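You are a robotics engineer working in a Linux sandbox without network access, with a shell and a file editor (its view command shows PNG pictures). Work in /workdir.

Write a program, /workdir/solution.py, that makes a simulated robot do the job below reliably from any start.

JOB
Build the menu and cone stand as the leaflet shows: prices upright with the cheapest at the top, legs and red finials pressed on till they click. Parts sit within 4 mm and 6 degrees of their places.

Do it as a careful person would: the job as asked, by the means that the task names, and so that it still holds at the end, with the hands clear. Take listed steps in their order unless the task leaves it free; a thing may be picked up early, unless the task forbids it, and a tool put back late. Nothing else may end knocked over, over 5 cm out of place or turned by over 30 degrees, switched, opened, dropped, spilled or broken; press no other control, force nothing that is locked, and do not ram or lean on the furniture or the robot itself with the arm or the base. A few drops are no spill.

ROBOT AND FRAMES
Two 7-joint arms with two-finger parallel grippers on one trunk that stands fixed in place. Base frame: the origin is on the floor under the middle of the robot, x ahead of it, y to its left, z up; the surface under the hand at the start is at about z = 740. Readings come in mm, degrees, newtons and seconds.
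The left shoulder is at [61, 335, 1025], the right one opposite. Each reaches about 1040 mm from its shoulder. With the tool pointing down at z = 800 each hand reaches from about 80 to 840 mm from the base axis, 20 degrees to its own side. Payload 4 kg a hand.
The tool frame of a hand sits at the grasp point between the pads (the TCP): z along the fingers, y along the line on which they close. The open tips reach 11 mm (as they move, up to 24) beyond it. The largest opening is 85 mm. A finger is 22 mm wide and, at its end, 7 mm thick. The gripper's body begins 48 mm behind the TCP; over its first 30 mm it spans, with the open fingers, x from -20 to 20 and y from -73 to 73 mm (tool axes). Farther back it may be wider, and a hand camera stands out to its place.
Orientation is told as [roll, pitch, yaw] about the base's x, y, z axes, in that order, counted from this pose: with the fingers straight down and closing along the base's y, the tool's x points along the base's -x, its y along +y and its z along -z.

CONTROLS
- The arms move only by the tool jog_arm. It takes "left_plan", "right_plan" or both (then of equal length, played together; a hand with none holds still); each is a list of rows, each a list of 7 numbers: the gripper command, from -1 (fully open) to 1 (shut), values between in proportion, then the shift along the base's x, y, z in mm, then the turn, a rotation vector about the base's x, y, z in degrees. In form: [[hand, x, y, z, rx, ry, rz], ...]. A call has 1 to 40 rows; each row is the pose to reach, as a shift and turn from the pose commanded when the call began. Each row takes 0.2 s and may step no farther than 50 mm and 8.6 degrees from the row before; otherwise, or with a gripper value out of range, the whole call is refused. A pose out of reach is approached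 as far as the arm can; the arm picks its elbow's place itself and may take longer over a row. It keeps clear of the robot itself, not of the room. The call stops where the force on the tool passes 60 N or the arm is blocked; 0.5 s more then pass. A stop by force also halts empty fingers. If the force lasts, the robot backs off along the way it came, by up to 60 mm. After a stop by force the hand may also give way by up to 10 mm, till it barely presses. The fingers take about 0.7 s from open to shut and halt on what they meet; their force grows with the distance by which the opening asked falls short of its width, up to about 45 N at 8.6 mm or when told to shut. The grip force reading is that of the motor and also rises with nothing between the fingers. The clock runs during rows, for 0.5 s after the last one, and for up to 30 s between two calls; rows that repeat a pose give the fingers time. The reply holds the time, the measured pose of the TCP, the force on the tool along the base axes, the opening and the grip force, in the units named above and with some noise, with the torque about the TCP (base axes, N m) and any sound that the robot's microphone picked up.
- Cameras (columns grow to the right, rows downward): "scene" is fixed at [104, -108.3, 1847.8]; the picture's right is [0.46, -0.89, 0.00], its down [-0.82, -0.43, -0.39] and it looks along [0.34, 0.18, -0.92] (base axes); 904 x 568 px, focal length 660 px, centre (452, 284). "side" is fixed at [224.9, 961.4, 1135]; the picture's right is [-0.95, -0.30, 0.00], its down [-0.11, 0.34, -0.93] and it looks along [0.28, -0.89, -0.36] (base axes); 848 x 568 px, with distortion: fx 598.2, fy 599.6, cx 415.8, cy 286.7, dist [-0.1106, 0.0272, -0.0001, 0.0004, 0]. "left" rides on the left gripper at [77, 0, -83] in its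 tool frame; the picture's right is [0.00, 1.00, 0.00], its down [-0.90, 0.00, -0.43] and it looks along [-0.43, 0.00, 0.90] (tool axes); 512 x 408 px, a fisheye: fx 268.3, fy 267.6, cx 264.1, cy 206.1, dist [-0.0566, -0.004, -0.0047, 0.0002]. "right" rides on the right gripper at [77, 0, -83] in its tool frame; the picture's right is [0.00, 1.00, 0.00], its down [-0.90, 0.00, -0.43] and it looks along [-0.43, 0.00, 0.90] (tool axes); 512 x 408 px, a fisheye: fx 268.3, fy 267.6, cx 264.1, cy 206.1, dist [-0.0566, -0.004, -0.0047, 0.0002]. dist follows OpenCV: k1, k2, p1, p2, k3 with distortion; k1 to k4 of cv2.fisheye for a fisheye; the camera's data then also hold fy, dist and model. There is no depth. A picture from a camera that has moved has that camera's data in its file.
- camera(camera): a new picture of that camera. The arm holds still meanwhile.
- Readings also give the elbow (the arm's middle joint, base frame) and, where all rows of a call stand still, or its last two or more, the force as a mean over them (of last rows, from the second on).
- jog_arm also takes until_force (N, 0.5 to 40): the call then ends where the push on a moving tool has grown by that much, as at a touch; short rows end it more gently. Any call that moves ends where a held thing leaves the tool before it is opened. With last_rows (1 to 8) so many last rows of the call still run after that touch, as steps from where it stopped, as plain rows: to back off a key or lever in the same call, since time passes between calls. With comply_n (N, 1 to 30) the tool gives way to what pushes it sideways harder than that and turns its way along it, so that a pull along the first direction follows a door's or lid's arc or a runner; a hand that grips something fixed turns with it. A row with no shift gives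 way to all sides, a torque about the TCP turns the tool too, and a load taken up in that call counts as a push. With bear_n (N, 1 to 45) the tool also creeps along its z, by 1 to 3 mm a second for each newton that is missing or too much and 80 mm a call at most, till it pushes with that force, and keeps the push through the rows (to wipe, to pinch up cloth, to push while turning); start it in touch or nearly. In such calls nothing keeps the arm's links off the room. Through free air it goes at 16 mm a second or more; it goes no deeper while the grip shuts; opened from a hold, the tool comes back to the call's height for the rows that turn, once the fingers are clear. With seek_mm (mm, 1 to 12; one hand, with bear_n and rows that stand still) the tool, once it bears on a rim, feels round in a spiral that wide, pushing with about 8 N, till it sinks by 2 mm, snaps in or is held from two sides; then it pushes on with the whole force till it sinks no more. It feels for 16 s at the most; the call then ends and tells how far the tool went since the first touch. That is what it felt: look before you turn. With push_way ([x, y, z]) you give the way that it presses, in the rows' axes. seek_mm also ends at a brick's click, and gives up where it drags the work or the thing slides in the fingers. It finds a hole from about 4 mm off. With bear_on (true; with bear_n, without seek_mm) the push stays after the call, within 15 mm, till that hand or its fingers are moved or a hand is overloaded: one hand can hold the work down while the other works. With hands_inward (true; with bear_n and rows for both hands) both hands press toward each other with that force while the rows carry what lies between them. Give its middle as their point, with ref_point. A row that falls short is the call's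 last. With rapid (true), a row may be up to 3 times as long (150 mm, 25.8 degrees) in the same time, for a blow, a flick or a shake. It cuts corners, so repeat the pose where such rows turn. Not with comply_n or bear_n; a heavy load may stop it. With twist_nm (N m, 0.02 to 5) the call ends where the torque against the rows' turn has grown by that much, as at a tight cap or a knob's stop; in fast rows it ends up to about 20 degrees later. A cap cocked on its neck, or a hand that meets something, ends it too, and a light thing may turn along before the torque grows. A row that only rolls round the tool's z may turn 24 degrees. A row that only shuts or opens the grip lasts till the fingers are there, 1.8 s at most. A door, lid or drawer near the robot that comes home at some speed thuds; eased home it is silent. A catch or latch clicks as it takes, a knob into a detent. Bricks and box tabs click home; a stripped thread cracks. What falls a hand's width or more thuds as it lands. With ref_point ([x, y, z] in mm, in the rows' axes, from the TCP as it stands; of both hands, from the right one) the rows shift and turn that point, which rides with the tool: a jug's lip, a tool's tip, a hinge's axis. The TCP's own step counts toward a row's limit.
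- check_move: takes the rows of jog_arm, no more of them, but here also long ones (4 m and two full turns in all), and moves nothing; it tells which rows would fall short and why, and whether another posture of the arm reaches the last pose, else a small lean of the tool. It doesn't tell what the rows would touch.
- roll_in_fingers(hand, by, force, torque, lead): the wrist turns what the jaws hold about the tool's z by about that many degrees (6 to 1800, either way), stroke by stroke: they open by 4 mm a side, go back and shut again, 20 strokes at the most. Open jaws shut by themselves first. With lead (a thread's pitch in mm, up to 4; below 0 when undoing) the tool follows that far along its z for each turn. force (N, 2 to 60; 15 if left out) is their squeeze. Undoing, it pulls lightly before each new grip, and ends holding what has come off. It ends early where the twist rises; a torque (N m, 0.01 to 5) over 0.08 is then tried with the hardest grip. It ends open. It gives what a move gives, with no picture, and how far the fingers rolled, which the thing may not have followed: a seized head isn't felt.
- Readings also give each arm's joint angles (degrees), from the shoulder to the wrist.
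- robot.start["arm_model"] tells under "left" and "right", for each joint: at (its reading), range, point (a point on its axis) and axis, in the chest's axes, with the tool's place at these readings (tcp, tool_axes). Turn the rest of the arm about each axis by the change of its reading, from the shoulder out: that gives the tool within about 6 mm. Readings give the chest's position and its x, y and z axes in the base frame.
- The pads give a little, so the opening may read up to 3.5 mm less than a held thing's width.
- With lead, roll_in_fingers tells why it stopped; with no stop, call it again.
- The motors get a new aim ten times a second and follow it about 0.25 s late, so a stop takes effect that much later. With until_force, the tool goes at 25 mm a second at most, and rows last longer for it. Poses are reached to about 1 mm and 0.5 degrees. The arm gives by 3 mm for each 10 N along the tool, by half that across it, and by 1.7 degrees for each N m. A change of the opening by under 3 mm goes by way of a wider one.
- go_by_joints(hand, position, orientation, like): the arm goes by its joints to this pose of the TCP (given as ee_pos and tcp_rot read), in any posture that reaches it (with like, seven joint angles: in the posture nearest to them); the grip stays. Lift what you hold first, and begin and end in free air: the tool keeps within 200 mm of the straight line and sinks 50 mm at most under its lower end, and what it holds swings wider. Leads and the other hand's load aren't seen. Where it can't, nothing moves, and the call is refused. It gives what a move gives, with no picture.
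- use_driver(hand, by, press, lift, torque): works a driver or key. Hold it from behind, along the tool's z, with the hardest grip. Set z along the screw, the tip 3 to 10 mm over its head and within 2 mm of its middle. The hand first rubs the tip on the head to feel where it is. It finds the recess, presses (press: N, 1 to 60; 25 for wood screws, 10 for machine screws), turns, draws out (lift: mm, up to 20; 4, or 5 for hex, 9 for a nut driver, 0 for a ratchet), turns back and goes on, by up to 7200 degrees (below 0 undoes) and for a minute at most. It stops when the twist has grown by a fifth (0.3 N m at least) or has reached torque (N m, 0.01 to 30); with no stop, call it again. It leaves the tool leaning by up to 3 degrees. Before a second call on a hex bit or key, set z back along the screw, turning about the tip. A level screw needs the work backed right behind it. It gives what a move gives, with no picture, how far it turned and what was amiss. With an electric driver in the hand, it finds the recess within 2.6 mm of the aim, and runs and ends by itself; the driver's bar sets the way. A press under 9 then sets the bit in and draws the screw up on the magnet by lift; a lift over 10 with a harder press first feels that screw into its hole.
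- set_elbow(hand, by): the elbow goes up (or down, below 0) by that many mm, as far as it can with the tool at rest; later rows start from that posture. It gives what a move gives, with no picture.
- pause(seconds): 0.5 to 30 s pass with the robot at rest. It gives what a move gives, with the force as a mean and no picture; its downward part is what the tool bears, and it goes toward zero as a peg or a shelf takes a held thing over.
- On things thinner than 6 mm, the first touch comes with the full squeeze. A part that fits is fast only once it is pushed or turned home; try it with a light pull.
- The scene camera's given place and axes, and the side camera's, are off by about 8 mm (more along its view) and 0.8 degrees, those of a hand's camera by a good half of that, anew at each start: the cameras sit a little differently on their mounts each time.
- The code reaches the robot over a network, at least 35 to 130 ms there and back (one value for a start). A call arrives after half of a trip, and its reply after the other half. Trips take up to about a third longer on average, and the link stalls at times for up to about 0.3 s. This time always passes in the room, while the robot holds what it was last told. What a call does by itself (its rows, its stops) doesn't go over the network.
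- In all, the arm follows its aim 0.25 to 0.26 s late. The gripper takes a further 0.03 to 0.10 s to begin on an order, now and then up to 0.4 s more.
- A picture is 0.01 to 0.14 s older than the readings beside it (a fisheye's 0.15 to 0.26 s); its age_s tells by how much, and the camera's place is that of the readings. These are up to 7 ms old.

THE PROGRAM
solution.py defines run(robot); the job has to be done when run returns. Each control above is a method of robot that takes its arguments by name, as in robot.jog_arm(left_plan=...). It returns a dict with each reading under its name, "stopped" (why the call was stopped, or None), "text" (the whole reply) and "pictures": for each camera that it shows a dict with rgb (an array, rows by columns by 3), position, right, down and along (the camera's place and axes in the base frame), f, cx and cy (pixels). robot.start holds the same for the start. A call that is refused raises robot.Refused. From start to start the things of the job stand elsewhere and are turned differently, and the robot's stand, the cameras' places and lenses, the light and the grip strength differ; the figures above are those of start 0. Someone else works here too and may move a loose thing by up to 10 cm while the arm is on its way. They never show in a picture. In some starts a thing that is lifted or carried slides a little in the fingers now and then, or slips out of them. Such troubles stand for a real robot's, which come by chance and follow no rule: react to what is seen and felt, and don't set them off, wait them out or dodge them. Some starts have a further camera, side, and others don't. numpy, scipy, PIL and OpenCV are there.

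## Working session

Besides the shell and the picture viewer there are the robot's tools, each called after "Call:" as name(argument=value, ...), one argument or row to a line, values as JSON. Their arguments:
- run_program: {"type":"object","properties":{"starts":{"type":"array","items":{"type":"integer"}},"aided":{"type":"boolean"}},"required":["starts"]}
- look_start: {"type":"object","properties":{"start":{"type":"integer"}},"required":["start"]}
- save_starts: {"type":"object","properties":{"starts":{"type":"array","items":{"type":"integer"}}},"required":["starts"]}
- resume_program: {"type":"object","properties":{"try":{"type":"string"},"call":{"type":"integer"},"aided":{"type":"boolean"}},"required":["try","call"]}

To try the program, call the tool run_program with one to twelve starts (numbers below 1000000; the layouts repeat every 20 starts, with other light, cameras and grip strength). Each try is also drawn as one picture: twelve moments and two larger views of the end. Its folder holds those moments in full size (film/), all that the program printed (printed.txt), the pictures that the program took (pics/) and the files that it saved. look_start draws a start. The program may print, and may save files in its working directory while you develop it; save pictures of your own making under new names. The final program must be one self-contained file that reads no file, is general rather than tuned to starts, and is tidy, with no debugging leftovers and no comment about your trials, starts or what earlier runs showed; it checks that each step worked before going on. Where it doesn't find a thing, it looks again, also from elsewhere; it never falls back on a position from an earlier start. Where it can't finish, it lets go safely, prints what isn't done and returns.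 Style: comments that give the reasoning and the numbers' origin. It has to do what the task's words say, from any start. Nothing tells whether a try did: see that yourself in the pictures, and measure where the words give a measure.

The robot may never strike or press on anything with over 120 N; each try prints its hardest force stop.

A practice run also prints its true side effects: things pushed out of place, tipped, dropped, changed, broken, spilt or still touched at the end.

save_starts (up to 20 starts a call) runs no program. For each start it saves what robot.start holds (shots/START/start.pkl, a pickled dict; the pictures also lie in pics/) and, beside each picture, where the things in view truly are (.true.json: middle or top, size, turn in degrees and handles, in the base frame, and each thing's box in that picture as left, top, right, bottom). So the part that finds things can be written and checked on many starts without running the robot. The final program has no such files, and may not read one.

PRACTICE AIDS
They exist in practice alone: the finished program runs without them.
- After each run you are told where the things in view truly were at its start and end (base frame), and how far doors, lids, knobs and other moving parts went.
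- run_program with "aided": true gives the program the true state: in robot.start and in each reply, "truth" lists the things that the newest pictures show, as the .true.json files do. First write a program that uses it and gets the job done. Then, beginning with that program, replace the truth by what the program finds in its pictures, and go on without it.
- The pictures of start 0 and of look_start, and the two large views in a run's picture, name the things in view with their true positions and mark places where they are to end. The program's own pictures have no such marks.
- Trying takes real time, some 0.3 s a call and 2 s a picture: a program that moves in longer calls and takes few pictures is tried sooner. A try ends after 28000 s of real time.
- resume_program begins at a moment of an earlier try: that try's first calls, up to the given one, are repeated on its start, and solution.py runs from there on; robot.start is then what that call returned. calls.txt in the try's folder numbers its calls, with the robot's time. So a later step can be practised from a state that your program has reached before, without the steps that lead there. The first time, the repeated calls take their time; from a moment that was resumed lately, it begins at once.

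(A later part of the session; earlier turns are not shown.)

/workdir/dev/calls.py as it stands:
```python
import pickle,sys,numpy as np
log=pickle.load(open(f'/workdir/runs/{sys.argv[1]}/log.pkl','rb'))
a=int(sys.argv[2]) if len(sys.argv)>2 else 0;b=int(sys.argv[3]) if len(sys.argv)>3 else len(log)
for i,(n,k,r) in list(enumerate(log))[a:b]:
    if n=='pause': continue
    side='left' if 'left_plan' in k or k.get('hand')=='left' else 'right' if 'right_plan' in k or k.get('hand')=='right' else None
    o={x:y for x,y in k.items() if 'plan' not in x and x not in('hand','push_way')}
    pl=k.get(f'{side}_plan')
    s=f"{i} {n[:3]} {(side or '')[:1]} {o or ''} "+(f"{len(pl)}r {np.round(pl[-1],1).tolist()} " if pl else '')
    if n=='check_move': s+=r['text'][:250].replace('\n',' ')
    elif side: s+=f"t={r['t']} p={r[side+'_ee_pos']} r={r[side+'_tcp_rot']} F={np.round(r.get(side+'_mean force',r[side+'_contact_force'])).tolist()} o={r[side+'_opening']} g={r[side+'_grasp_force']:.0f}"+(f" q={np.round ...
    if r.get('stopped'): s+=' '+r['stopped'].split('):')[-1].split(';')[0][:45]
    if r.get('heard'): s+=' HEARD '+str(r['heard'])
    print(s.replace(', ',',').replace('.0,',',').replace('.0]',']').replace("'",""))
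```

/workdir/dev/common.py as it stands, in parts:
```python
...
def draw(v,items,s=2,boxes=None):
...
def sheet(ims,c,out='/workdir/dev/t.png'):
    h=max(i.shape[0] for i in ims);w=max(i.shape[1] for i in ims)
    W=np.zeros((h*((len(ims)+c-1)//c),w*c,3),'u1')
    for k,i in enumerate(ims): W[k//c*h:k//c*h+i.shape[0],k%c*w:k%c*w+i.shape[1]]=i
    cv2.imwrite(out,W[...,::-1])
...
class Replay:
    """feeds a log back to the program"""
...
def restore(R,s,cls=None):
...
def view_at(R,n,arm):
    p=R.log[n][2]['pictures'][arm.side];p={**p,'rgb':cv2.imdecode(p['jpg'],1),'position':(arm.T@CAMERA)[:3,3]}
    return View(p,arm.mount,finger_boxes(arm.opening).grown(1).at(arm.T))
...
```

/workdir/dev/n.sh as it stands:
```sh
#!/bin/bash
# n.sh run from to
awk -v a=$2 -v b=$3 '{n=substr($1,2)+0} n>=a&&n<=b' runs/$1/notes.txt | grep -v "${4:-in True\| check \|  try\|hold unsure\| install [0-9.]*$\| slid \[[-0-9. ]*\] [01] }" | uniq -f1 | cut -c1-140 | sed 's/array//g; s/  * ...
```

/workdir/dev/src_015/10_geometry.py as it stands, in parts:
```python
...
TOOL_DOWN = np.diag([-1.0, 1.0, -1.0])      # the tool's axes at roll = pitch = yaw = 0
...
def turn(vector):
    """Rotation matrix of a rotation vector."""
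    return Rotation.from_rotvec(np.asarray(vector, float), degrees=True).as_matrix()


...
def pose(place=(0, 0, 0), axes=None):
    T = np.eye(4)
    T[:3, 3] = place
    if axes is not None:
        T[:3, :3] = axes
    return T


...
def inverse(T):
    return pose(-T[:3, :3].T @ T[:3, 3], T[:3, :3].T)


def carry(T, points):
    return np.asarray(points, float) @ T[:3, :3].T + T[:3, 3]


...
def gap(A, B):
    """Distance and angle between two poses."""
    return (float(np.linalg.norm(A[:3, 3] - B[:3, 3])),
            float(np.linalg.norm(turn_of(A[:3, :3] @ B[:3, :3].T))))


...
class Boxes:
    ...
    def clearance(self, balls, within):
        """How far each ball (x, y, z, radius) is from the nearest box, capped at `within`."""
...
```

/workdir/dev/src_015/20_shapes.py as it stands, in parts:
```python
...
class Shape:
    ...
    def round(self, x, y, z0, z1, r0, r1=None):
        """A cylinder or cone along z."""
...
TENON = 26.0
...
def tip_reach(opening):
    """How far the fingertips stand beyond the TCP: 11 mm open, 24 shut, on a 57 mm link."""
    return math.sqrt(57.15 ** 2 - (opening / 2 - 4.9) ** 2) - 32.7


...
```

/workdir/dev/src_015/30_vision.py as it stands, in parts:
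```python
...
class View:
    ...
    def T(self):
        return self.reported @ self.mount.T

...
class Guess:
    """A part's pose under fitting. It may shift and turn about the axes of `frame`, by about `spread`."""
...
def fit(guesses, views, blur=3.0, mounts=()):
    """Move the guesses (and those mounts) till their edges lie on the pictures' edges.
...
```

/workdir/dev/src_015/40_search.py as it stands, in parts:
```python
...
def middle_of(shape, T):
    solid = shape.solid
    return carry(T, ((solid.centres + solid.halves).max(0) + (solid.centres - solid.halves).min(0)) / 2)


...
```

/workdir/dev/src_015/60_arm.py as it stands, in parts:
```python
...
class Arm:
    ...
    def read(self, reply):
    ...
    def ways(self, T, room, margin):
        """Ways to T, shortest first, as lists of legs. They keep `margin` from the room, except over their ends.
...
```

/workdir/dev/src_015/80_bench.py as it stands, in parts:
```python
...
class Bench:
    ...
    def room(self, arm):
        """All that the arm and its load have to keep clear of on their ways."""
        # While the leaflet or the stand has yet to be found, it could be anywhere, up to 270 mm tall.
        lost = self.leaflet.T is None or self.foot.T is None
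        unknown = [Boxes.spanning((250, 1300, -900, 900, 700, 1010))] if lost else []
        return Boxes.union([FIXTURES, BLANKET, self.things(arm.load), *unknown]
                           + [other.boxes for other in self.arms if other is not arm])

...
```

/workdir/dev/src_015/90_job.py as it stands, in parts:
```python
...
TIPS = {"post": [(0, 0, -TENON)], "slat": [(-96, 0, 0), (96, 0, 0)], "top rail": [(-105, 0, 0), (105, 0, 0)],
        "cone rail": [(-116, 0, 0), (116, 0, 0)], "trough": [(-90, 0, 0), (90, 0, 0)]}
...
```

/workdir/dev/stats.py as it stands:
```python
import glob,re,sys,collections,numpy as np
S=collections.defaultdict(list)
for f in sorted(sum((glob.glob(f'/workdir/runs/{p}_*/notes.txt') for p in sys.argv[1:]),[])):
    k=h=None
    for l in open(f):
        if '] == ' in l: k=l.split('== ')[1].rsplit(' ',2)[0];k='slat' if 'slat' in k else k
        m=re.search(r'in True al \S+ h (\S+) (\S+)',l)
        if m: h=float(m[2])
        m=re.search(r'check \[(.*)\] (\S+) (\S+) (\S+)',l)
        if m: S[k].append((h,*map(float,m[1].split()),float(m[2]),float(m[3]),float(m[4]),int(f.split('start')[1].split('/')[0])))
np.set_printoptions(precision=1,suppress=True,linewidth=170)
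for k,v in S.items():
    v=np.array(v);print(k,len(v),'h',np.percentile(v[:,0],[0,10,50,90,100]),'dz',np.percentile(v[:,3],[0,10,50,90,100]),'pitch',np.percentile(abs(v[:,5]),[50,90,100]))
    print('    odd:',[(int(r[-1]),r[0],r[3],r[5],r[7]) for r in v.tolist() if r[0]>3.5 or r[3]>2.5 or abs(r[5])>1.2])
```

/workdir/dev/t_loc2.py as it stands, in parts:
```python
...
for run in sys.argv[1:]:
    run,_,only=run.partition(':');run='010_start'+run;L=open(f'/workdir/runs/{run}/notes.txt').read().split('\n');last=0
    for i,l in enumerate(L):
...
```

View /workdir/start0/pics/000_side.png

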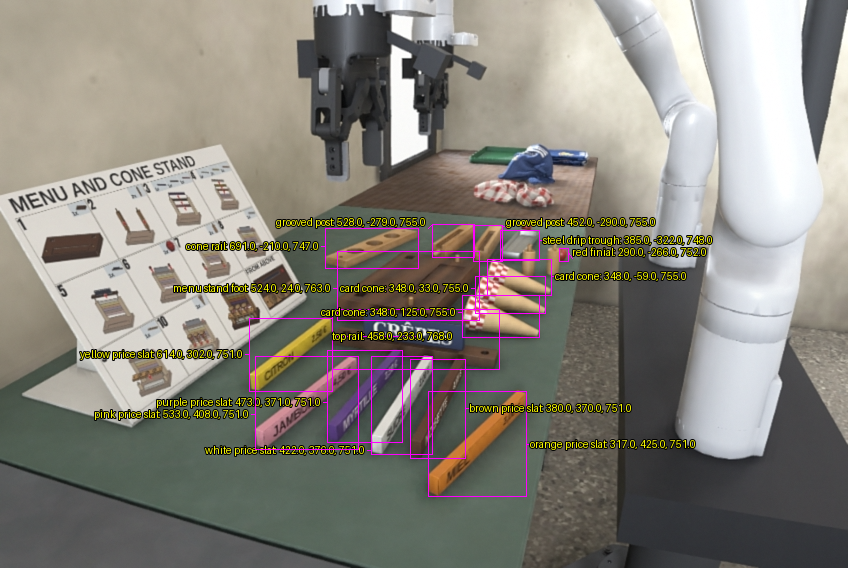

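```bash
cd /workdir; export OMP_NUM_THREADS=1 OPENBLAS_NUM_THREADS=1; cat > dev/t_x.py <<'E'
exec(open('/workdir/dev/common.py').read())
out=[]
for f in sorted(glob.glob('/workdir/runs/01[45]_*/snaps.pkl')):
    s=pickle.load(open(f,'rb'))[-1]
    if s['table'] is not None:
        t=s['table'].reshape(-1,2);out.append((f.split('/')[3][-3:],int(t[abs(t[:,1])<500][:,0].min()) if (abs(t[:,1])<500).any() else 0,int(t[:,0].min())))
print(out)
R=Replay('015_start139');snaps=pickle.load(open('/workdir/runs/015_start139/snaps.pkl','rb'))
b,arm=restore(R,snaps[-1],Builder)
for a in b.arms: print(a.side,a.T[:3,3],a.q,a.clearance(a.q[None],b.room(a),40))
print([ (n,k.keys(),r.get('text','')[:200]) for n,k,r in R.log[950:] if n!='camera'][:4])
a=b.arms[0];T = pose((330, 520, 1080), turn([0, 0, 180 + 35]) @ TOOL_DOWN)
for m in (32,14): print(m,len(list(itertools.islice(a.ways(T,b.room(a),m),3))))
E
python3 dev/t_x.py; grep -v "  try" runs/015_start139/notes.txt | tail -22 | cut -c1-140
```

```text
[('t60', 250, 250), ('t61', 349, 349), ('t63', 247, 247), ('t64', 250, 250), ('t66', 196, 196), ('t68', 1048, 352), ('t69', 250, 250), ('t72', 199, 199), ('t74', 250, 250), ('t75', 196, 196), ('t78', 298, 298), ('t79', 301, 301), ('120', 247, 247), ('123', 250, 250), ('124', 250, 250), ('126', 169, 169), ('128', 349, 349), ('129', 250, 250), ('132', 199, 199), ('134', 250, 250), ('135', 196, 196), ('136', 400, 400), ('138', 301, 301), ('139', 301, 301)]
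left [-149.7  -85.5  850.4] [ -44.5  -74.1 -114.2   49.8  -41.8  117.  -147.3] [40.]
right [ 330.7 -520.5 1080.6] [15.1  2.6 53.6 98.5 -2.2 80.   4.1] [40.]
[('jog_arm', dict_keys(['left_plan']), 't: 1648.5\nleft_ee_pos: [-149.6, -85.4, 850.0]\nleft_tcp_rot: [0.2, 39.5, -119.8]\nleft_contact_force: [0.6, 0.5, -0.2]\nleft_torque: [-0.03, 0.01, 0.02]\nleft_opening: 85.4\nleft_grasp_force: 0.0\nleft_join'), ('pause', dict_keys(['seconds']), 't: 1649.5\nleft_ee_pos: [-149.7, -85.5, 850.4]\nleft_tcp_rot: [0.2, 39.4, -119.8]\nleft_contact_force: [0.1, -0.7, 0.2]\nleft_mean force: [-0.14, 0.01, -0.07]\nleft_torque: [0.01, -0.04, 0.01]\nleft_opening')]
32 0
14 0
[655] in True al 0.3 h -0.6 -0.6 3 0 stand ['0.66'] [-0.1  0.1  0. ]
[657] == leg install 0.1
[681] in True al 0.2 h -0.9 -0.9 4 0 stand ['0.46'] [-0.4 -0.3  0.1]
[683] == trough install 0.0
[707] in True al 0.4 h -0.2 -0.2 4 0 stand ['0.57'] [-0.2 -0.1 -0.1]
[711] check [-0.6 -0.2  1.6 -0.   0.1  0.1] 0.94 0.94 0.73
[712] == cone rail install 0.2
[739] in True al 0.7 h -0.4 -0.4 4 0 stand ['0.54', '0.00', '0.00'] [-0.1 -0.  -0.1]
[743] check [-0.3 -0.1  0.1  0.   0.1  0.1] 0.81 0.85 0.55
[744] == cone install 0.1
[760] SETBACK the cone has slipped out of the fingers
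[792] look for cone 260 [ 102.  -148.9  847.8] None
[810] look for cone 260 [161.1 169.2 778. ] None
[885] look for cone 750 [ -39.7 -153.   771. ] None
[904] look for cone 750 [-121.5 -101.   813.1] None
[904] SETBACK the cone is nowhere to be seen
[938] look for cone 260 [-68.  -44.4 896.2] None
[952] look for cone 260 [-89.2  17.2 750.7] None
[952] SETBACK the left arm finds no way
[952] SETBACK the left arm finds no way
[952] SETBACK the left arm finds no way
[952] SETBACK the left arm finds no way
```

```bash
cd /workdir; grep -H "in False" runs/0{11,14,15}_*/notes.txt | cut -c6-125 | sed 's/.notes.txt//'; dev/n.sh 015_start134 0 200 "  try\| check " | head -40
```

```text
011_start101:[335] in False al 1.8 h 14.6 13.9  stand ['0.47', '0.68', '0.00'] [-0.1  0.1  0. ]
011_start107:[361] in False al 0.2 h 12.8 -2.6  stand ['0.38', '0.40'] [-0.2  0.1  0.1]
011_start107:[377] in False al 0.5 h 13.2 2.8  stand ['0.34', '0.28'] [ 0.6  0.3 -0. ]
011_start107:[393] in False al 0.7 h 11.6 3.4  stand ['0.30', '0.31'] [-0.   0.1 -0. ]
014_start64:[87] in False al 0.7 h 27.3 26.5 0 0 stand ['0.58'] [-0.1 -1.4 -0.2]
014_start66:[835] in False al 0.5 h 61.9 61.9 4 0 stand ['0.50', '0.84'] [ 0.3 -0.3 -0. ]
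014_start72:[323] in False al 0.4 h 28.0 26.5 0 0 stand ['0.60'] [0.5 2.  0. ]
014_start72:[495] in False al 0.5 h 128.7 10.2 0 0 stand ['0.66', '0.00', '0.85'] [ 0.1 -0.1  0.1]
014_start72:[510] in False al 0.5 h 124.1 11.9 0 0 stand ['0.67', '0.00', '0.56'] [0.5 0.4 0.1]
014_start72:[520] in False al 0.4 h 100.2 11.7 0 0 stand ['0.68', '0.00', '0.54'] [ 0.2 -0.   0. ]
014_start72:[635] in False al 0.2 h 132.8 14.5 0 0 stand ['0.68', '0.00', '0.83'] [ 0.1 -0.2 -0. ]
014_start72:[650] in False al 0.6 h 125.3 20.1 0 0 stand ['0.68', '0.00', '0.67'] [ 0.1 -0.1 -0. ]
014_start72:[663] in False al 0.5 h 109.0 16.6 0 0 stand ['0.69', '0.00', '0.59'] [-0.3 -0.3 -0. ]
014_start72:[843] in False al 1.3 h 13.2 13.1 0 0 stand ['0.61', '0.00', '0.00'] [-0.1  0.1 -0. ]
014_start72:[858] in False al 0.8 h 14.2 14.0 0 0 stand ['0.64', '0.00', '0.00'] [-0.   0.2 -0. ]
014_start75:[179] in False al 1.1 h 28.1 26.6 0 0 stand ['0.60'] [-0.2  0.2  0. ]
015_start126:[89] in False al 0.4 h 28.6 28.8 0 0 stand ['0.79'] [0.2 0.  0. ]
015_start126:[104] in False al 0.8 h 28.5 28.4 0 0 stand ['0.74'] [-0.1  0.1 -0. ]
015_start134:[86] in False al 0.3 h 28.9 28.5 0 0 stand ['0.71'] [-0.3  0.1 -0.1]
015_start134:[133] in False al 0.5 h 30.6 30.1 0 0 stand ['0.64'] [ 0.2 -0.1 -0.1]
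015_start134:[145] in False al 0.5 h 30.4 29.7 0 0 stand ['0.65'] [-0.2 -0.3 -0. ]
015_start134:[159] in False al 0.5 h 29.5 28.1 0 0 stand ['0.64'] [-0.1 -0.2 -0. ]
015_start134:[488] in False al 0.6 h 9.2 -2.6 0 0 stand ['0.67', '0.74'] [-0.1 -0.   0. ]
015_start139:[231] in False al 0.4 h 29.8 29.7 0 0 stand ['0.52'] [ 0.1 -0.   0. ]
[55] flip foot ['s0.19 f0.15', 's0.34 f0.28']
[55] flip foot ['s0.42 f0.38', 's0.71 f0.70']
[55] flip post ['s0.69 f0.43', 's0.88 f0.75']
[55] flip post ['s0.61 f0.42', 's0.78 f0.77']
[55] flip leg ['s0.63 f0.61', 's0.63 f0.61']
[55] flip leg ['s0.68 f0.64', 's0.68 f0.64']
[55] == post install 0.0
[86] in False al 0.3 h 28.9 28.5 0 0 stand ['0.71'] [-0.3 0.1 -0.1]
[99] in True al 1.3 h 1.7 1.7 0 0 stand ['0.72'] [-0.1 0.2 -0. ]
[103] groove 0.34 0.0
[103] == post install 0.0
[133] in False al 0.5 h 30.6 30.1 0 0 stand ['0.64'] [ 0.2 -0.1 -0.1]
[145] in False al 0.5 h 30.4 29.7 0 0 stand ['0.65'] [-0.2 -0.3 -0. ]
[159] in False al 0.5 h 29.5 28.1 0 0 stand ['0.64'] [-0.1 -0.2 -0. ]
[160] SETBACK the post does not go in
```

```bash
cd /workdir; python3 dev/calls.py 015_start132 543 553 | cut -c1-190; python3 dev/calls.py 015_start134 128 146 | cut -c1-230; python3 - <<'E'
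import pickle
log=pickle.load(open('/workdir/runs/015_start134/log.pkl','rb'))
for i in range(128,160):
    n,k,r=log[i]
    if 'seek_mm' in k: print(i,r['text'][-420:].replace('\n',' | '))
E
```

```text
544 cam  {camera: right} 
545 jog r  2r [1,-0.9,0.6,-7.5,0.2,0.3,-0.4] t=882.1 p=[434.1,-64,867.8] r=[-0.4,24.5,-91.6] F=[-1,0,-1] o=55.6 g=24
546 jog r  2r [1,0.3,-0.2,-0.7,-0.2,-0.3,0.1] t=883.1 p=[434.4,-64.6,867.1] r=[0.3,24.1,-91.3] F=[0,-0,-2] o=55.6 g=24
547 jog r  2r [1,0,0.4,0,0.2,0.3,0.1] t=884.1 p=[434.5,-63.5,866.7] r=[0.3,24.1,-91.3] F=[-0,1,-1] o=55.6 g=24
548 jog r  2r [1,-0.1,-0.7,0.4,0.2,0.3,0.1] t=885.1 p=[434.5,-64.6,867.4] r=[-0.4,24.5,-91.6] F=[-0,-1,-1] o=55.6 g=24
549 jog r {until_force: 5} 12r [1,0,0,-25.4,0,0,0] t=887.3 p=[434.8,-64.1,855.4] r=[-0.2,24.3,-91.7] F=[-1,-0,2] o=55.6 g=24  the force on the tool changed by as much as 
550 jog r  3r [-0.6,0,0,0,0,0,0] t=888.7 p=[433.6,-64.3,855.7] r=[-0.2,24.3,-91.7] F=[0,0,0] o=70.7 g=0
551 jog r  6r [-0.6,0,0,77.2,0,0,0] t=890.5 p=[433,-64.3,933.7] r=[-0.2,24.3,-91.7] F=[-1,1,0] o=70.7 g=0
128 jog l  2r [1,0.4,-0,0.4,0,-0.1,-0.2] t=206.6 p=[574.1,-101.5,946] r=[0.4,-45.3,-99.8] F=[0,0,-2] o=30.3 g=32
129 jog l  2r [1,-0.3,0.5,0.3,0,-0,0.3] t=207.5 p=[573.8,-100.5,946.8] r=[0.3,-45.3,-99.2] F=[-0,-0,-1] o=30.3 g=32
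130 jog l  2r [1,0,-0.5,-0.5,0,-0.1,-0.2] t=208.5 p=[574.2,-101.5,946.5] r=[0.3,-45.3,-99.7] F=[1,0,-1] o=30.3 g=32
131 jog l {until_force: 5} 18r [1,0,0,-39.2,0,0,0] t=209.9 p=[574.5,-100.9,945.9] r=[0.4,-45.5,-99.8] F=[-0,-0,1] o=30.3 g=32  the force on the tool changed by as much as 
132 jog l {bear_n: 10,seek_mm: 3} 3r [1,0,0,0,0,0,0] t=227.0 p=[576.8,-101.4,945.4] r=[0,-45.2,-101.4] F=[-1,1,7] o=30.3 g=32
133 jog l {until_force: 6} 17r [1,0,0,-38.1,0,0,0] t=228.5 p=[576.9,-101.7,945.4] r=[0.1,-45.3,-100.4] F=[-1,0,1] o=30.3 g=31  the force on the tool changed by as much as 
134 jog l  5r [1,0,0,52.9,0,0,0] t=230.1 p=[577.5,-101.6,997.9] r=[0.8,-45.2,-100.6] F=[0,0,-2] o=30.3 g=32
136 cam  {camera: left} 
137 jog l  5r [1,-3.7,1,-44.6,0.3,-0,0.8] t=233.0 p=[573.9,-100.7,954.2] r=[0.6,-44.8,-99.5] F=[-0,-0,-1] o=30.3 g=32
139 cam  {camera: left} 
140 jog l  2r [1,-0.7,0,-7.6,-0.3,-0.1,-0.1] t=235.2 p=[573.5,-100.9,945.5] r=[0.7,-45.3,-99.7] F=[-0,-1,-2] o=30.3 g=32
141 jog l  2r [1,0.2,0,0.8,0.3,-0.1,-0.1] t=236.2 p=[573.7,-100.6,945.9] r=[0.7,-44.9,-100] F=[0,-0,-1] o=30.3 g=32
142 jog l  2r [1,0,-0.3,0.4,-0.1,-0,0.2] t=237.2 p=[573.6,-101.7,946.9] r=[0.7,-44.9,-100] F=[-0,0,-1] o=30.3 g=31
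143 jog l {until_force: 5} 18r [1,0,0,-39.6,0,0,0] t=238.6 p=[573.9,-101.6,945.7] r=[0.7,-45,-100] F=[-0,0,1] o=30.3 g=32  the force on the tool changed by as much as 
144 jog l {bear_n: 10,seek_mm: 3} 3r [1,0,0,0,0,0,0] t=255.8 p=[576.3,-102.2,945] r=[0.2,-45.1,-100.3] F=[-1,1,7] o=30.3 g=32
145 jog l {until_force: 6} 17r [1,0,0,-37.7,0,0,0] t=257.2 p=[576.4,-103,945] r=[0.4,-45,-99.5] F=[-1,-1,1] o=30.3 g=32  the force on the tool changed by as much as 
132  0.02] | right_torque: [0.03, -0.03, -0.01] | right_opening: 44.4 | right_grasp_force: 0.1 | right_joint angles: [-28.0, 2.5, 8.0, 97.9, -0.4, 79.4, 1.1] | right_elbow: [74.3, -342.3, 1445.3] | left joints allow a turn about the tool's z of: [310.0, -100.0] | the left tool went since the first touch: [2.5, -0.6, -0.4] | chest position: [-0.1, -0.1, 1024.8] | chest axes: [[1.0, 0.0, 0.0002], [0.0, 1.0, -0.0001], [-0.0002, 0.0001, 1.0]]
144 03, 0.02] | right_torque: [0.0, 0.02, 0.04] | right_opening: 44.4 | right_grasp_force: 0.0 | right_joint angles: [-27.9, 2.5, 8.0, 97.9, -0.4, 79.4, 1.1] | right_elbow: [74.3, -342.3, 1445.3] | left joints allow a turn about the tool's z of: [310.0, -100.0] | the left tool went since the first touch: [2.4, -0.8, -0.5] | chest position: [-0.1, -0.1, 1024.8] | chest axes: [[1.0, 0.0, 0.0002], [0.0, 1.0, -0.0001], [-0.0002, 0.0001, 1.0]]
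158 , 0.02] | right_torque: [-0.04, -0.01, 0.02] | right_opening: 44.4 | right_grasp_force: 0.1 | right_joint angles: [-27.9, 2.5, 8.0, 97.9, -0.5, 79.4, 1.1] | right_elbow: [74.3, -342.3, 1445.3] | left joints allow a turn about the tool's z of: [310.0, -100.0] | the left tool went since the first touch: [1.5, 1.5, -0.7] | chest position: [-0.1, -0.1, 1024.8] | chest axes: [[1.0, 0.0, 0.0002], [0.0, 1.0, -0.0001], [-0.0002, 0.0001, 1.0]]
```

```bash
cd /workdir; export OMP_NUM_THREADS=1 OPENBLAS_NUM_THREADS=1; cat > dev/t_x.py <<'E'
exec(open('/workdir/dev/common.py').read())
ims=[]
for run,lo,hi in (('015_start134',120,160),('015_start126',78,105)):
  R=Replay(run);snaps=pickle.load(open(f'/workdir/runs/{run}/snaps.pkl','rb'))
  for s in snaps:
    if lo<=s['n']<=hi:
        b,arm=restore(R,s,Builder)
        if not arm.load: continue
        v=view_at(R,s['n'],arm);part=arm.load
        pads = arm.T @ pose((0, 0, tip_reach(arm.opening) - 8));before = arm.T @ arm.taken
        g=Guess(part.shape, before, pads, [0.7, 0.6, 0.4, 0.3, 0.5, 0.4]);fit([g],[v],3)
        res=[];down = -arm.T[2, :3] * [1, 0, 1]
        for drop, swing in itertools.product((3, 8, 13, -4, -10), (-8, 0, 8)):
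            o = Guess(part.shape, pads @ pose(drop * down, turn(swing * Y)) @ inverse(pads) @ before,pads, [2.5, 0.6, 2.5, 0.3, 3, 0.4]);fit([o],[v],5);res.append(o)
        o=max(res,key=lambda o:o.firmness*o.support)
        tip=lambda T:carry(T,(0,0,-TENON))
        print(run[-3:],s['n'],f"{g.firmness:.2f} {g.support:.2f} | {o.firmness:.2f} {o.support:.2f}",'tip g',tip(g.T)-tip(before),'tip o',tip(o.T)-tip(before), 'h',round(tip(g.T)[2]-774))
        if len(ims)<6 and s['n'] in (127,139,151,82,95): ims.append(draw(v,[g],1))
sheet(ims,3) if ims else None
E
python3 dev/t_x.py
```

```text
134 123 0.41 0.83 | 0.82 0.87 tip g [ 0.11  0.47 -0.74] tip o [-0.24 -2.09 -4.58] h 54
134 126 0.49 0.86 | 0.84 0.88 tip g [-0.19  0.38 -0.73] tip o [-0.63 -2.91 -5.23] h 12
134 136 0.46 0.82 | 0.76 0.85 tip g [-0.81 -0.37 -0.66] tip o [-1.17 -2.6  -3.94] h 57
134 139 0.50 0.86 | 0.80 0.88 tip g [-0.83 -0.22 -0.63] tip o [-1.17 -2.47 -3.95] h 13
134 148 0.48 0.84 | 0.76 0.86 tip g [-0.82 -0.08 -0.59] tip o [-1.11 -2.15 -3.51] h 57
134 151 0.50 0.85 | 0.81 0.88 tip g [-0.68  0.33 -0.67] tip o [-0.94 -1.63 -3.53] h 12
126 79 0.37 0.80 | 0.81 0.84 tip g [-0.74  3.07  0.2 ] tip o [-0.35  5.17 -2.18] h 55
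126 82 0.36 0.79 | 0.81 0.83 tip g [-0.94  2.89  0.23] tip o [-0.64  4.78 -1.93] h 14
126 92 0.37 0.83 | 0.81 0.84 tip g [-0.62  2.85  0.14] tip o [-0.23  5.27 -2.44] h 57
126 95 0.37 0.82 | 0.83 0.85 tip g [-0.57  2.52  0.12] tip o [-0.22  4.33 -2.  ] h 12
```

```bash
cd /workdir; export OMP_NUM_THREADS=1 OPENBLAS_NUM_THREADS=1; cat > dev/t_slide2.py <<'E'
exec(open('/workdir/dev/common.py').read())
out=[]
for run in sys.argv[2:]:
  R=Replay(run);snaps=pickle.load(open(f'/workdir/runs/{run}/snaps.pkl','rb'))
  notes=[(int(l[1:l.index(']')]),l) for l in open(f'/workdir/runs/{run}/notes.txt') if '] in ' in l or '] == ' in l]
  for s in snaps:
        b,arm=restore(R,s,Builder)
        if not arm.load: continue
        v=view_at(R,s['n'],arm);part=arm.load
        pads = arm.T @ pose((0, 0, tip_reach(arm.opening) - 8));before = arm.T @ arm.taken
        g=Guess(part.shape, before, pads, [0.7, 0.6, 0.4, 0.3, 0.5, 0.4]);fit([g],[v],3)
        o=None
        if g.firmness<0.62:
          res=[];down = -arm.T[2, :3] * [1, 0, 1]
          for drop, swing in itertools.product((3, 8, 13), (-8, 0, 8)):
            o = Guess(part.shape, pads @ pose(drop * down, turn(swing * Y)) @ inverse(pads) @ before,pads, [2.5, 0.6, 2.5, 0.3, 3, 0.4]);fit([o],[v],5);res.append(o)
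          o=max(res,key=lambda o:o.firmness*o.support)
        nx=next((l for n,l in notes if n>=s['n']),'')
        tips=TIPS.get(part.kind,[(0,0,0)])
        out.append(dict(run=run,n=s['n'],kind=part.kind,f=g.firmness,s=g.support,of=o and o.firmness,os=o and o.support,
          d=o and (carry(o.T,tips)-carry(g.T,tips)).mean(0),sunk=o and (middle_of(part.shape, o.T) - middle_of(part.shape, before)) @ arm.T[:3, 2],ang=o and gap(o.T,g.T)[1],next=nx.split('stand')[0].split('] ')[-1].strip()))
pickle.dump(out,open(sys.argv[1],'wb'))
E
ls runs | grep ^015_ | head -6 | xargs python3 dev/t_slide2.py dev/c1.pkl & ls runs | grep ^015_ | tail -6 | xargs python3 dev/t_slide2.py dev/c2.pkl; wait
python3 - <<'E'
import pickle,numpy as np,collections
np.set_printoptions(precision=1,suppress=True)
D=pickle.load(open('/workdir/dev/c1.pkl','rb'))+pickle.load(open('/workdir/dev/c2.pkl','rb'))
for k in sorted({d['kind'] for d in D}):
    f=[d['f'] for d in D if d['kind']==k];print(k,len(f),np.round(np.percentile(f,[0,5,25,50,90]),2).tolist())
for d in sorted(D,key=lambda d:d['kind']):
    if d['of'] and d['of']*d['os']>max(1.35*d['f']*d['s'],.38): print(d['run'][-3:],d['n'],d['kind'],f"{d['f']:.2f} {d['of']:.2f} x{d['of']*d['os']/d['f']/d['s']:.1f}",d['d'],f"s{d['sunk']:.1f} a{d['ang']:.1f}",d['next'][:32])
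E
```

```text
cone 102 [0.38, 0.42, 0.51, 0.6, 0.76]
cone rail 36 [0.31, 0.42, 0.6, 0.64, 0.69]
finial 77 [0.39, 0.54, 0.69, 0.78, 0.86]
leg 72 [0.21, 0.26, 0.32, 0.35, 0.45]
post 97 [0.25, 0.37, 0.53, 0.66, 0.82]
slat 222 [0.08, 0.42, 0.62, 0.71, 0.84]
top rail 37 [0.41, 0.45, 0.51, 0.55, 0.61]
trough 36 [0.3, 0.49, 0.78, 0.85, 0.96]
126 644 cone 0.38 0.57 x1.6 [ -0.6 -11.4  -7.9] s13.9 a0.4 
126 647 cone 0.39 0.65 x1.7 [ -0.7 -11.   -8.2] s13.8 a0.3 
128 687 cone 0.51 0.75 x1.6 [-0.3 -0.   0.2] s1.2 a1.3 in True al 0.3 h 1.1 1.1 4 0
132 568 cone 0.49 0.69 x1.5 [ -6.8   0.2 -11.8] s13.3 a0.6 in True al 0.1 h 3.1 3.1 4 0
138 555 cone 0.51 0.66 x1.4 [-0.9  0.4 -1.5] s2.6 a0.6 in True al 0.3 h 1.4 1.4 4 0
136 684 cone rail 0.33 0.69 x2.8 [ 2.6  0.1 -0.2] s1.6 a8.5 in True al 0.3 h 13.6 2.7 4 0
136 687 cone rail 0.31 0.73 x3.1 [ 2.6  0.1 -0.2] s1.6 a8.5 in True al 0.3 h 13.6 2.7 4 0
123 468 finial 0.59 0.80 x1.7 [-0.4 -0.6  1.7] s-1.9 a0.1 in True al 0.3 h -0.7 -0.7 1 0
126 471 finial 0.54 0.72 x1.8 [ 0.4 -4.4  0.4] s-2.2 a8.1 in True al 0.3 h 0.1 0.1 2 0
134 474 finial 0.43 0.66 x2.3 [-1.5 -2.8  3.4] s-3.4 a7.8 in False al 0.6 h 9.2 -2.6 0 0
134 477 finial 0.39 0.69 x3.0 [-0.  -0.2  4.5] s-4.3 a8.1 in False al 0.6 h 9.2 -2.6 0 0
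134 488 finial 0.39 0.58 x2.5 [-2.  -3.   3.7] s-3.7 a7.9 in False al 0.6 h 9.2 -2.6 0 0
135 354 finial 0.55 0.77 x1.7 [-1.1  2.2  1.6] s-1.7 a8.0 in True al 0.4 h 0.0 0.0 1 0
123 520 leg 0.36 0.57 x1.6 [ 0.5 -1.3 -5.1] s4.6 a3.3 in True al 0.5 h 10.5 -0.7 3 0
123 524 leg 0.34 0.56 x1.9 [ 0.2 -1.  -3.9] s3.4 a2.7 in True al 0.5 h 10.5 -0.7 3 0
123 527 leg 0.34 0.58 x1.9 [ 0.2 -0.9 -3.4] s3.1 a2.6 in True al 0.5 h 10.5 -0.7 3 0
128 522 leg 0.34 0.61 x2.2 [ 0.5 -1.1 -4.1] s3.7 a2.9 in True al 0.5 h 6.2 -7.2 3 0
136 597 leg 0.35 0.59 x1.9 [-0.  -1.3 -4.5] s4.2 a3.0 in True al 0.2 h -0.6 -0.6 3 0
136 601 leg 0.34 0.60 x1.9 [-0.2 -1.1 -3.5] s3.3 a2.7 in True al 0.2 h -0.6 -0.6 3 0
136 604 leg 0.34 0.59 x2.0 [-0.2 -1.4 -4.9] s4.5 a3.3 in True al 0.2 h -0.6 -0.6 3 0
120 159 post 0.49 0.81 x1.7 [-0.2 -1.8 -1.8] s3.2 a0.6 in True al 0.4 h 25.7 1.2 0 0
120 162 post 0.51 0.84 x1.7 [-0.2 -1.7 -1.8] s3.0 a0.6 in True al 0.4 h 25.7 1.2 0 0
126 79 post 0.37 0.79 x2.2 [ 0.4  2.6 -2.7] s3.2 a0.9 in False al 0.4 h 28.6 28.8 0 0
126 82 post 0.36 0.79 x2.3 [ 0.4  2.5 -2.7] s3.2 a0.8 in False al 0.4 h 28.6 28.8 0 0
126 92 post 0.37 0.81 x2.2 [ 0.4  2.4 -2.6] s3.1 a0.8 in False al 0.8 h 28.5 28.4 0 0
126 95 post 0.37 0.82 x2.3 [ 0.4  2.2 -2.5] s3.1 a0.7 in False al 0.8 h 28.5 28.4 0 0
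126 107 post 0.37 0.81 x2.2 [ 0.3  2.2 -2.5] s2.9 a0.7 in True al 0.1 h 28.6 2.5 0 0
126 110 post 0.37 0.82 x2.3 [ 0.4  2.1 -2.3] s2.8 a0.7 in True al 0.1 h 28.6 2.5 0 0
134 76 post 0.45 0.62 x1.4 [ 0.3  2.3 -2.3] s2.6 a1.0 in False al 0.3 h 28.9 28.5 0 0
134 123 post 0.41 0.82 x2.1 [-0.5 -3.5 -4.9] s4.9 a1.2 in False al 0.5 h 30.6 30.1 0 0
134 126 post 0.49 0.84 x1.8 [-0.4 -3.3 -4.5] s4.6 a1.1 in False al 0.5 h 30.6 30.1 0 0
134 136 post 0.46 0.75 x1.7 [-0.5 -3.1 -4.4] s4.6 a1.0 in False al 0.5 h 30.4 29.7 0 0
134 139 post 0.50 0.80 x1.6 [-0.4 -2.9 -4. ] s4.3 a1.0 in False al 0.5 h 30.4 29.7 0 0
134 148 post 0.48 0.75 x1.6 [-0.3 -2.3 -3.2] s3.5 a0.8 in False al 0.5 h 29.5 28.1 0 0
134 151 post 0.50 0.81 x1.7 [-0.4 -2.7 -3.7] s3.8 a0.9 in False al 0.5 h 29.5 28.1 0 0
134 226 post 0.25 0.83 x3.9 [-1.  -6.8 -1.3] s2.9 a2.8 in True al 0.6 h -0.2 -0.2 0 0
136 170 post 0.52 0.80 x1.6 [-0.   1.  -1.2] s1.4 a0.3 in True al 0.2 h 1.9 1.9 0 0
136 173 post 0.42 0.81 x2.0 [-0.1  1.1 -1.4] s1.4 a0.3 in True al 0.2 h 1.9 1.9 0 0
124 259 slat 0.58 0.90 x1.8 [0.6 2.2 2.3] s-3.4 a1.6 in True al 0.3 h 0.1 0.1 0 0
124 289 slat 0.45 0.87 x2.4 [-0.6  1.8  2.2] s-3.2 a0.8 in True al 0.3 h 0.1 0.1 0 0
126 235 slat 0.08 0.70 x9.0 [-0.2 -0.7 -2.2] s2.3 a0.3 in True al 0.8 h 4.9 4.9 0 0
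126 333 slat 0.58 0.80 x1.5 [ 0.   0.4 -2.7] s1.9 a3.3 in True al 0.4 h 2.9 2.9 0 0
128 255 slat 0.53 0.69 x1.4 [-0.8  1.6 -0.1] s-1.9 a1.6 == brown slat install 0.2
128 274 slat 0.55 0.68 x1.5 [ 3.7 -1.  -8.5] s8.8 a9.8 == brown slat install 0.2
139 271 slat 0.47 0.79 x2.0 [ 1.1  0.2 -3.5] s3.6 a0.9 in True al 0.4 h -0.1 -0.1 0 0
139 426 slat 0.52 0.83 x1.8 [-0.2 -0.2 -5.6] s3.8 a7.9 in True al 0.5 h -0.1 -0.1 0 0
139 456 slat 0.11 0.88 x9.9 [-0. -1. -8.] s6.7 a6.2 in True al 0.5 h 2.1 2.1 0 0
128 628 trough 0.43 0.85 x2.6 [-5.5  1.9  2.9] s-6.1 a1.0 in True al 0.4 h -3.3 -3.3 4 0
128 631 trough 0.30 0.76 x4.4 [ 1.  -1.5  3. ] s-2.4 a5.4 in True al 0.4 h -3.3 -3.3 4 0
134 597 trough 0.51 0.95 x2.3 [-0.7 -0.5  2.6] s-3.5 a0.9 in True al 0.6 h -2.5 -2.5 4 0
```

```bash
cd /workdir; cat >> dev/stats.py <<'E'
    L={'slat':96,'top rail':105,'cone rail':116,'trough':90}.get(k,0);lift=v[:,3]+L*np.radians(abs(v[:,5]));print('    lift',np.sort(lift)[-6:], 'h',np.sort(v[:,0])[-8:])
E
python3 dev/stats.py 011 014 015 | cut -c1-420
```

```text
post 80 h [-1.5 -0.2  1.1  1.9  4.5] dz [-1.1  0.3  0.8  1.2  1.6] pitch [0.2 0.4 0.6]
    odd: [(69, 4.4, 0.8, 0.2, 0.4), (75, 4.5, -0.0, 0.1, 0.05)]
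    lift [1.3 1.4 1.4 1.4 1.5 1.6] h [1.9 1.9 2.  2.3 2.5 3.2 4.4 4.5]
slat 157 h [-8.2 -0.5 -0.1  0.9  9.8] dz [-0.9 -0.3  0.4  1.8  3.6] pitch [0.1 0.3 1.2]
    odd: [(107, 0.2, 2.8, 0.2, 0.53), (114, 0.1, 2.6, -0.0, 0.72), (114, 1.4, 3.3, 0.1, 0.9), (72, 9.8, 0.2, 0.2, 0.74), (72, 6.0, -0.2, 0.1, 0.28), (126, 4.9, 0.9, -0.0, 0.7), (128, -0.2, 3.6, 0.2, 0.85), (129, 0.1, 2.8, -0.0, 0.91)]
    lift [2.8 2.9 3.1 3.1 3.5 3.9] h [2.1 2.6 2.9 3.  3.1 4.9 6.  9.8]
top rail 31 h [-13.4  -0.3   0.1   0.7   8. ] dz [-1.2 -1.   0.   0.7  1.7] pitch [0.4 0.6 0.7]
    odd: [(117, 8.0, 0.3, -0.4, 0.38), (64, 5.2, -1.2, -0.5, 0.51)]
    lift [1.3 1.4 1.6 1.6 1.6 2.2] h [0.4 0.4 0.5 0.6 0.7 3.5 5.2 8. ]
trough 29 h [-3.3 -0.5 -0.2  0.2  4.1] dz [-0.5  0.1  0.7  1.6  3.3] pitch [0.2 0.5 0.7]
    odd: [(101, 4.1, 3.3, -0.5, 0.94), (107, 0.4, 3.2, 0.1, 0.91)]
    lift [1.8 1.9 1.9 2.2 3.4 4.1] h [ 0.  -0.   0.1  0.1  0.2  0.4  1.   4.1]
cone rail 29 h [-1.  -0.6 -0.3  4.9  5.5] dz [-0.5 -0.4 -0.2  1.3  6.1] pitch [0.1 0.6 2.4]
    odd: [(101, 5.4, 6.1, -2.4, 0.66), (132, 5.5, 5.9, -2.4, 0.72), (134, 5.4, 5.5, -2.4, 0.75), (135, 4.8, -0.3, 0.1, 0.82)]
    lift [ 0.3  0.4  0.4 10.4 10.8 11. ] h [0.2 0.2 0.9 2.7 4.8 5.4 5.4 5.5]
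cone 67 h [0.8 1.2 1.6 3.  6.6] dz [-1.5 -0.4  0.2  1.2  3.9] pitch [0.5 1.  1.7]
    odd: [(101, 3.1, 3.7, -0.2, 0.46), (101, 3.4, 3.0, -0.1, 0.67), (102, 2.8, -1.5, 1.7, 0.6), (107, 2.2, 0.8, 1.7, 0.58), (66, 3.8, -0.0, 1.1, 0.62), (134, 3.3, 3.9, -1.0, 0.48), (134, 6.6, 0.4, -0.4, 0.73)]
    lift [1.3 1.7 2.3 3.  3.7 3.9] h [3.  3.1 3.1 3.3 3.3 3.4 3.8 6.6]
```

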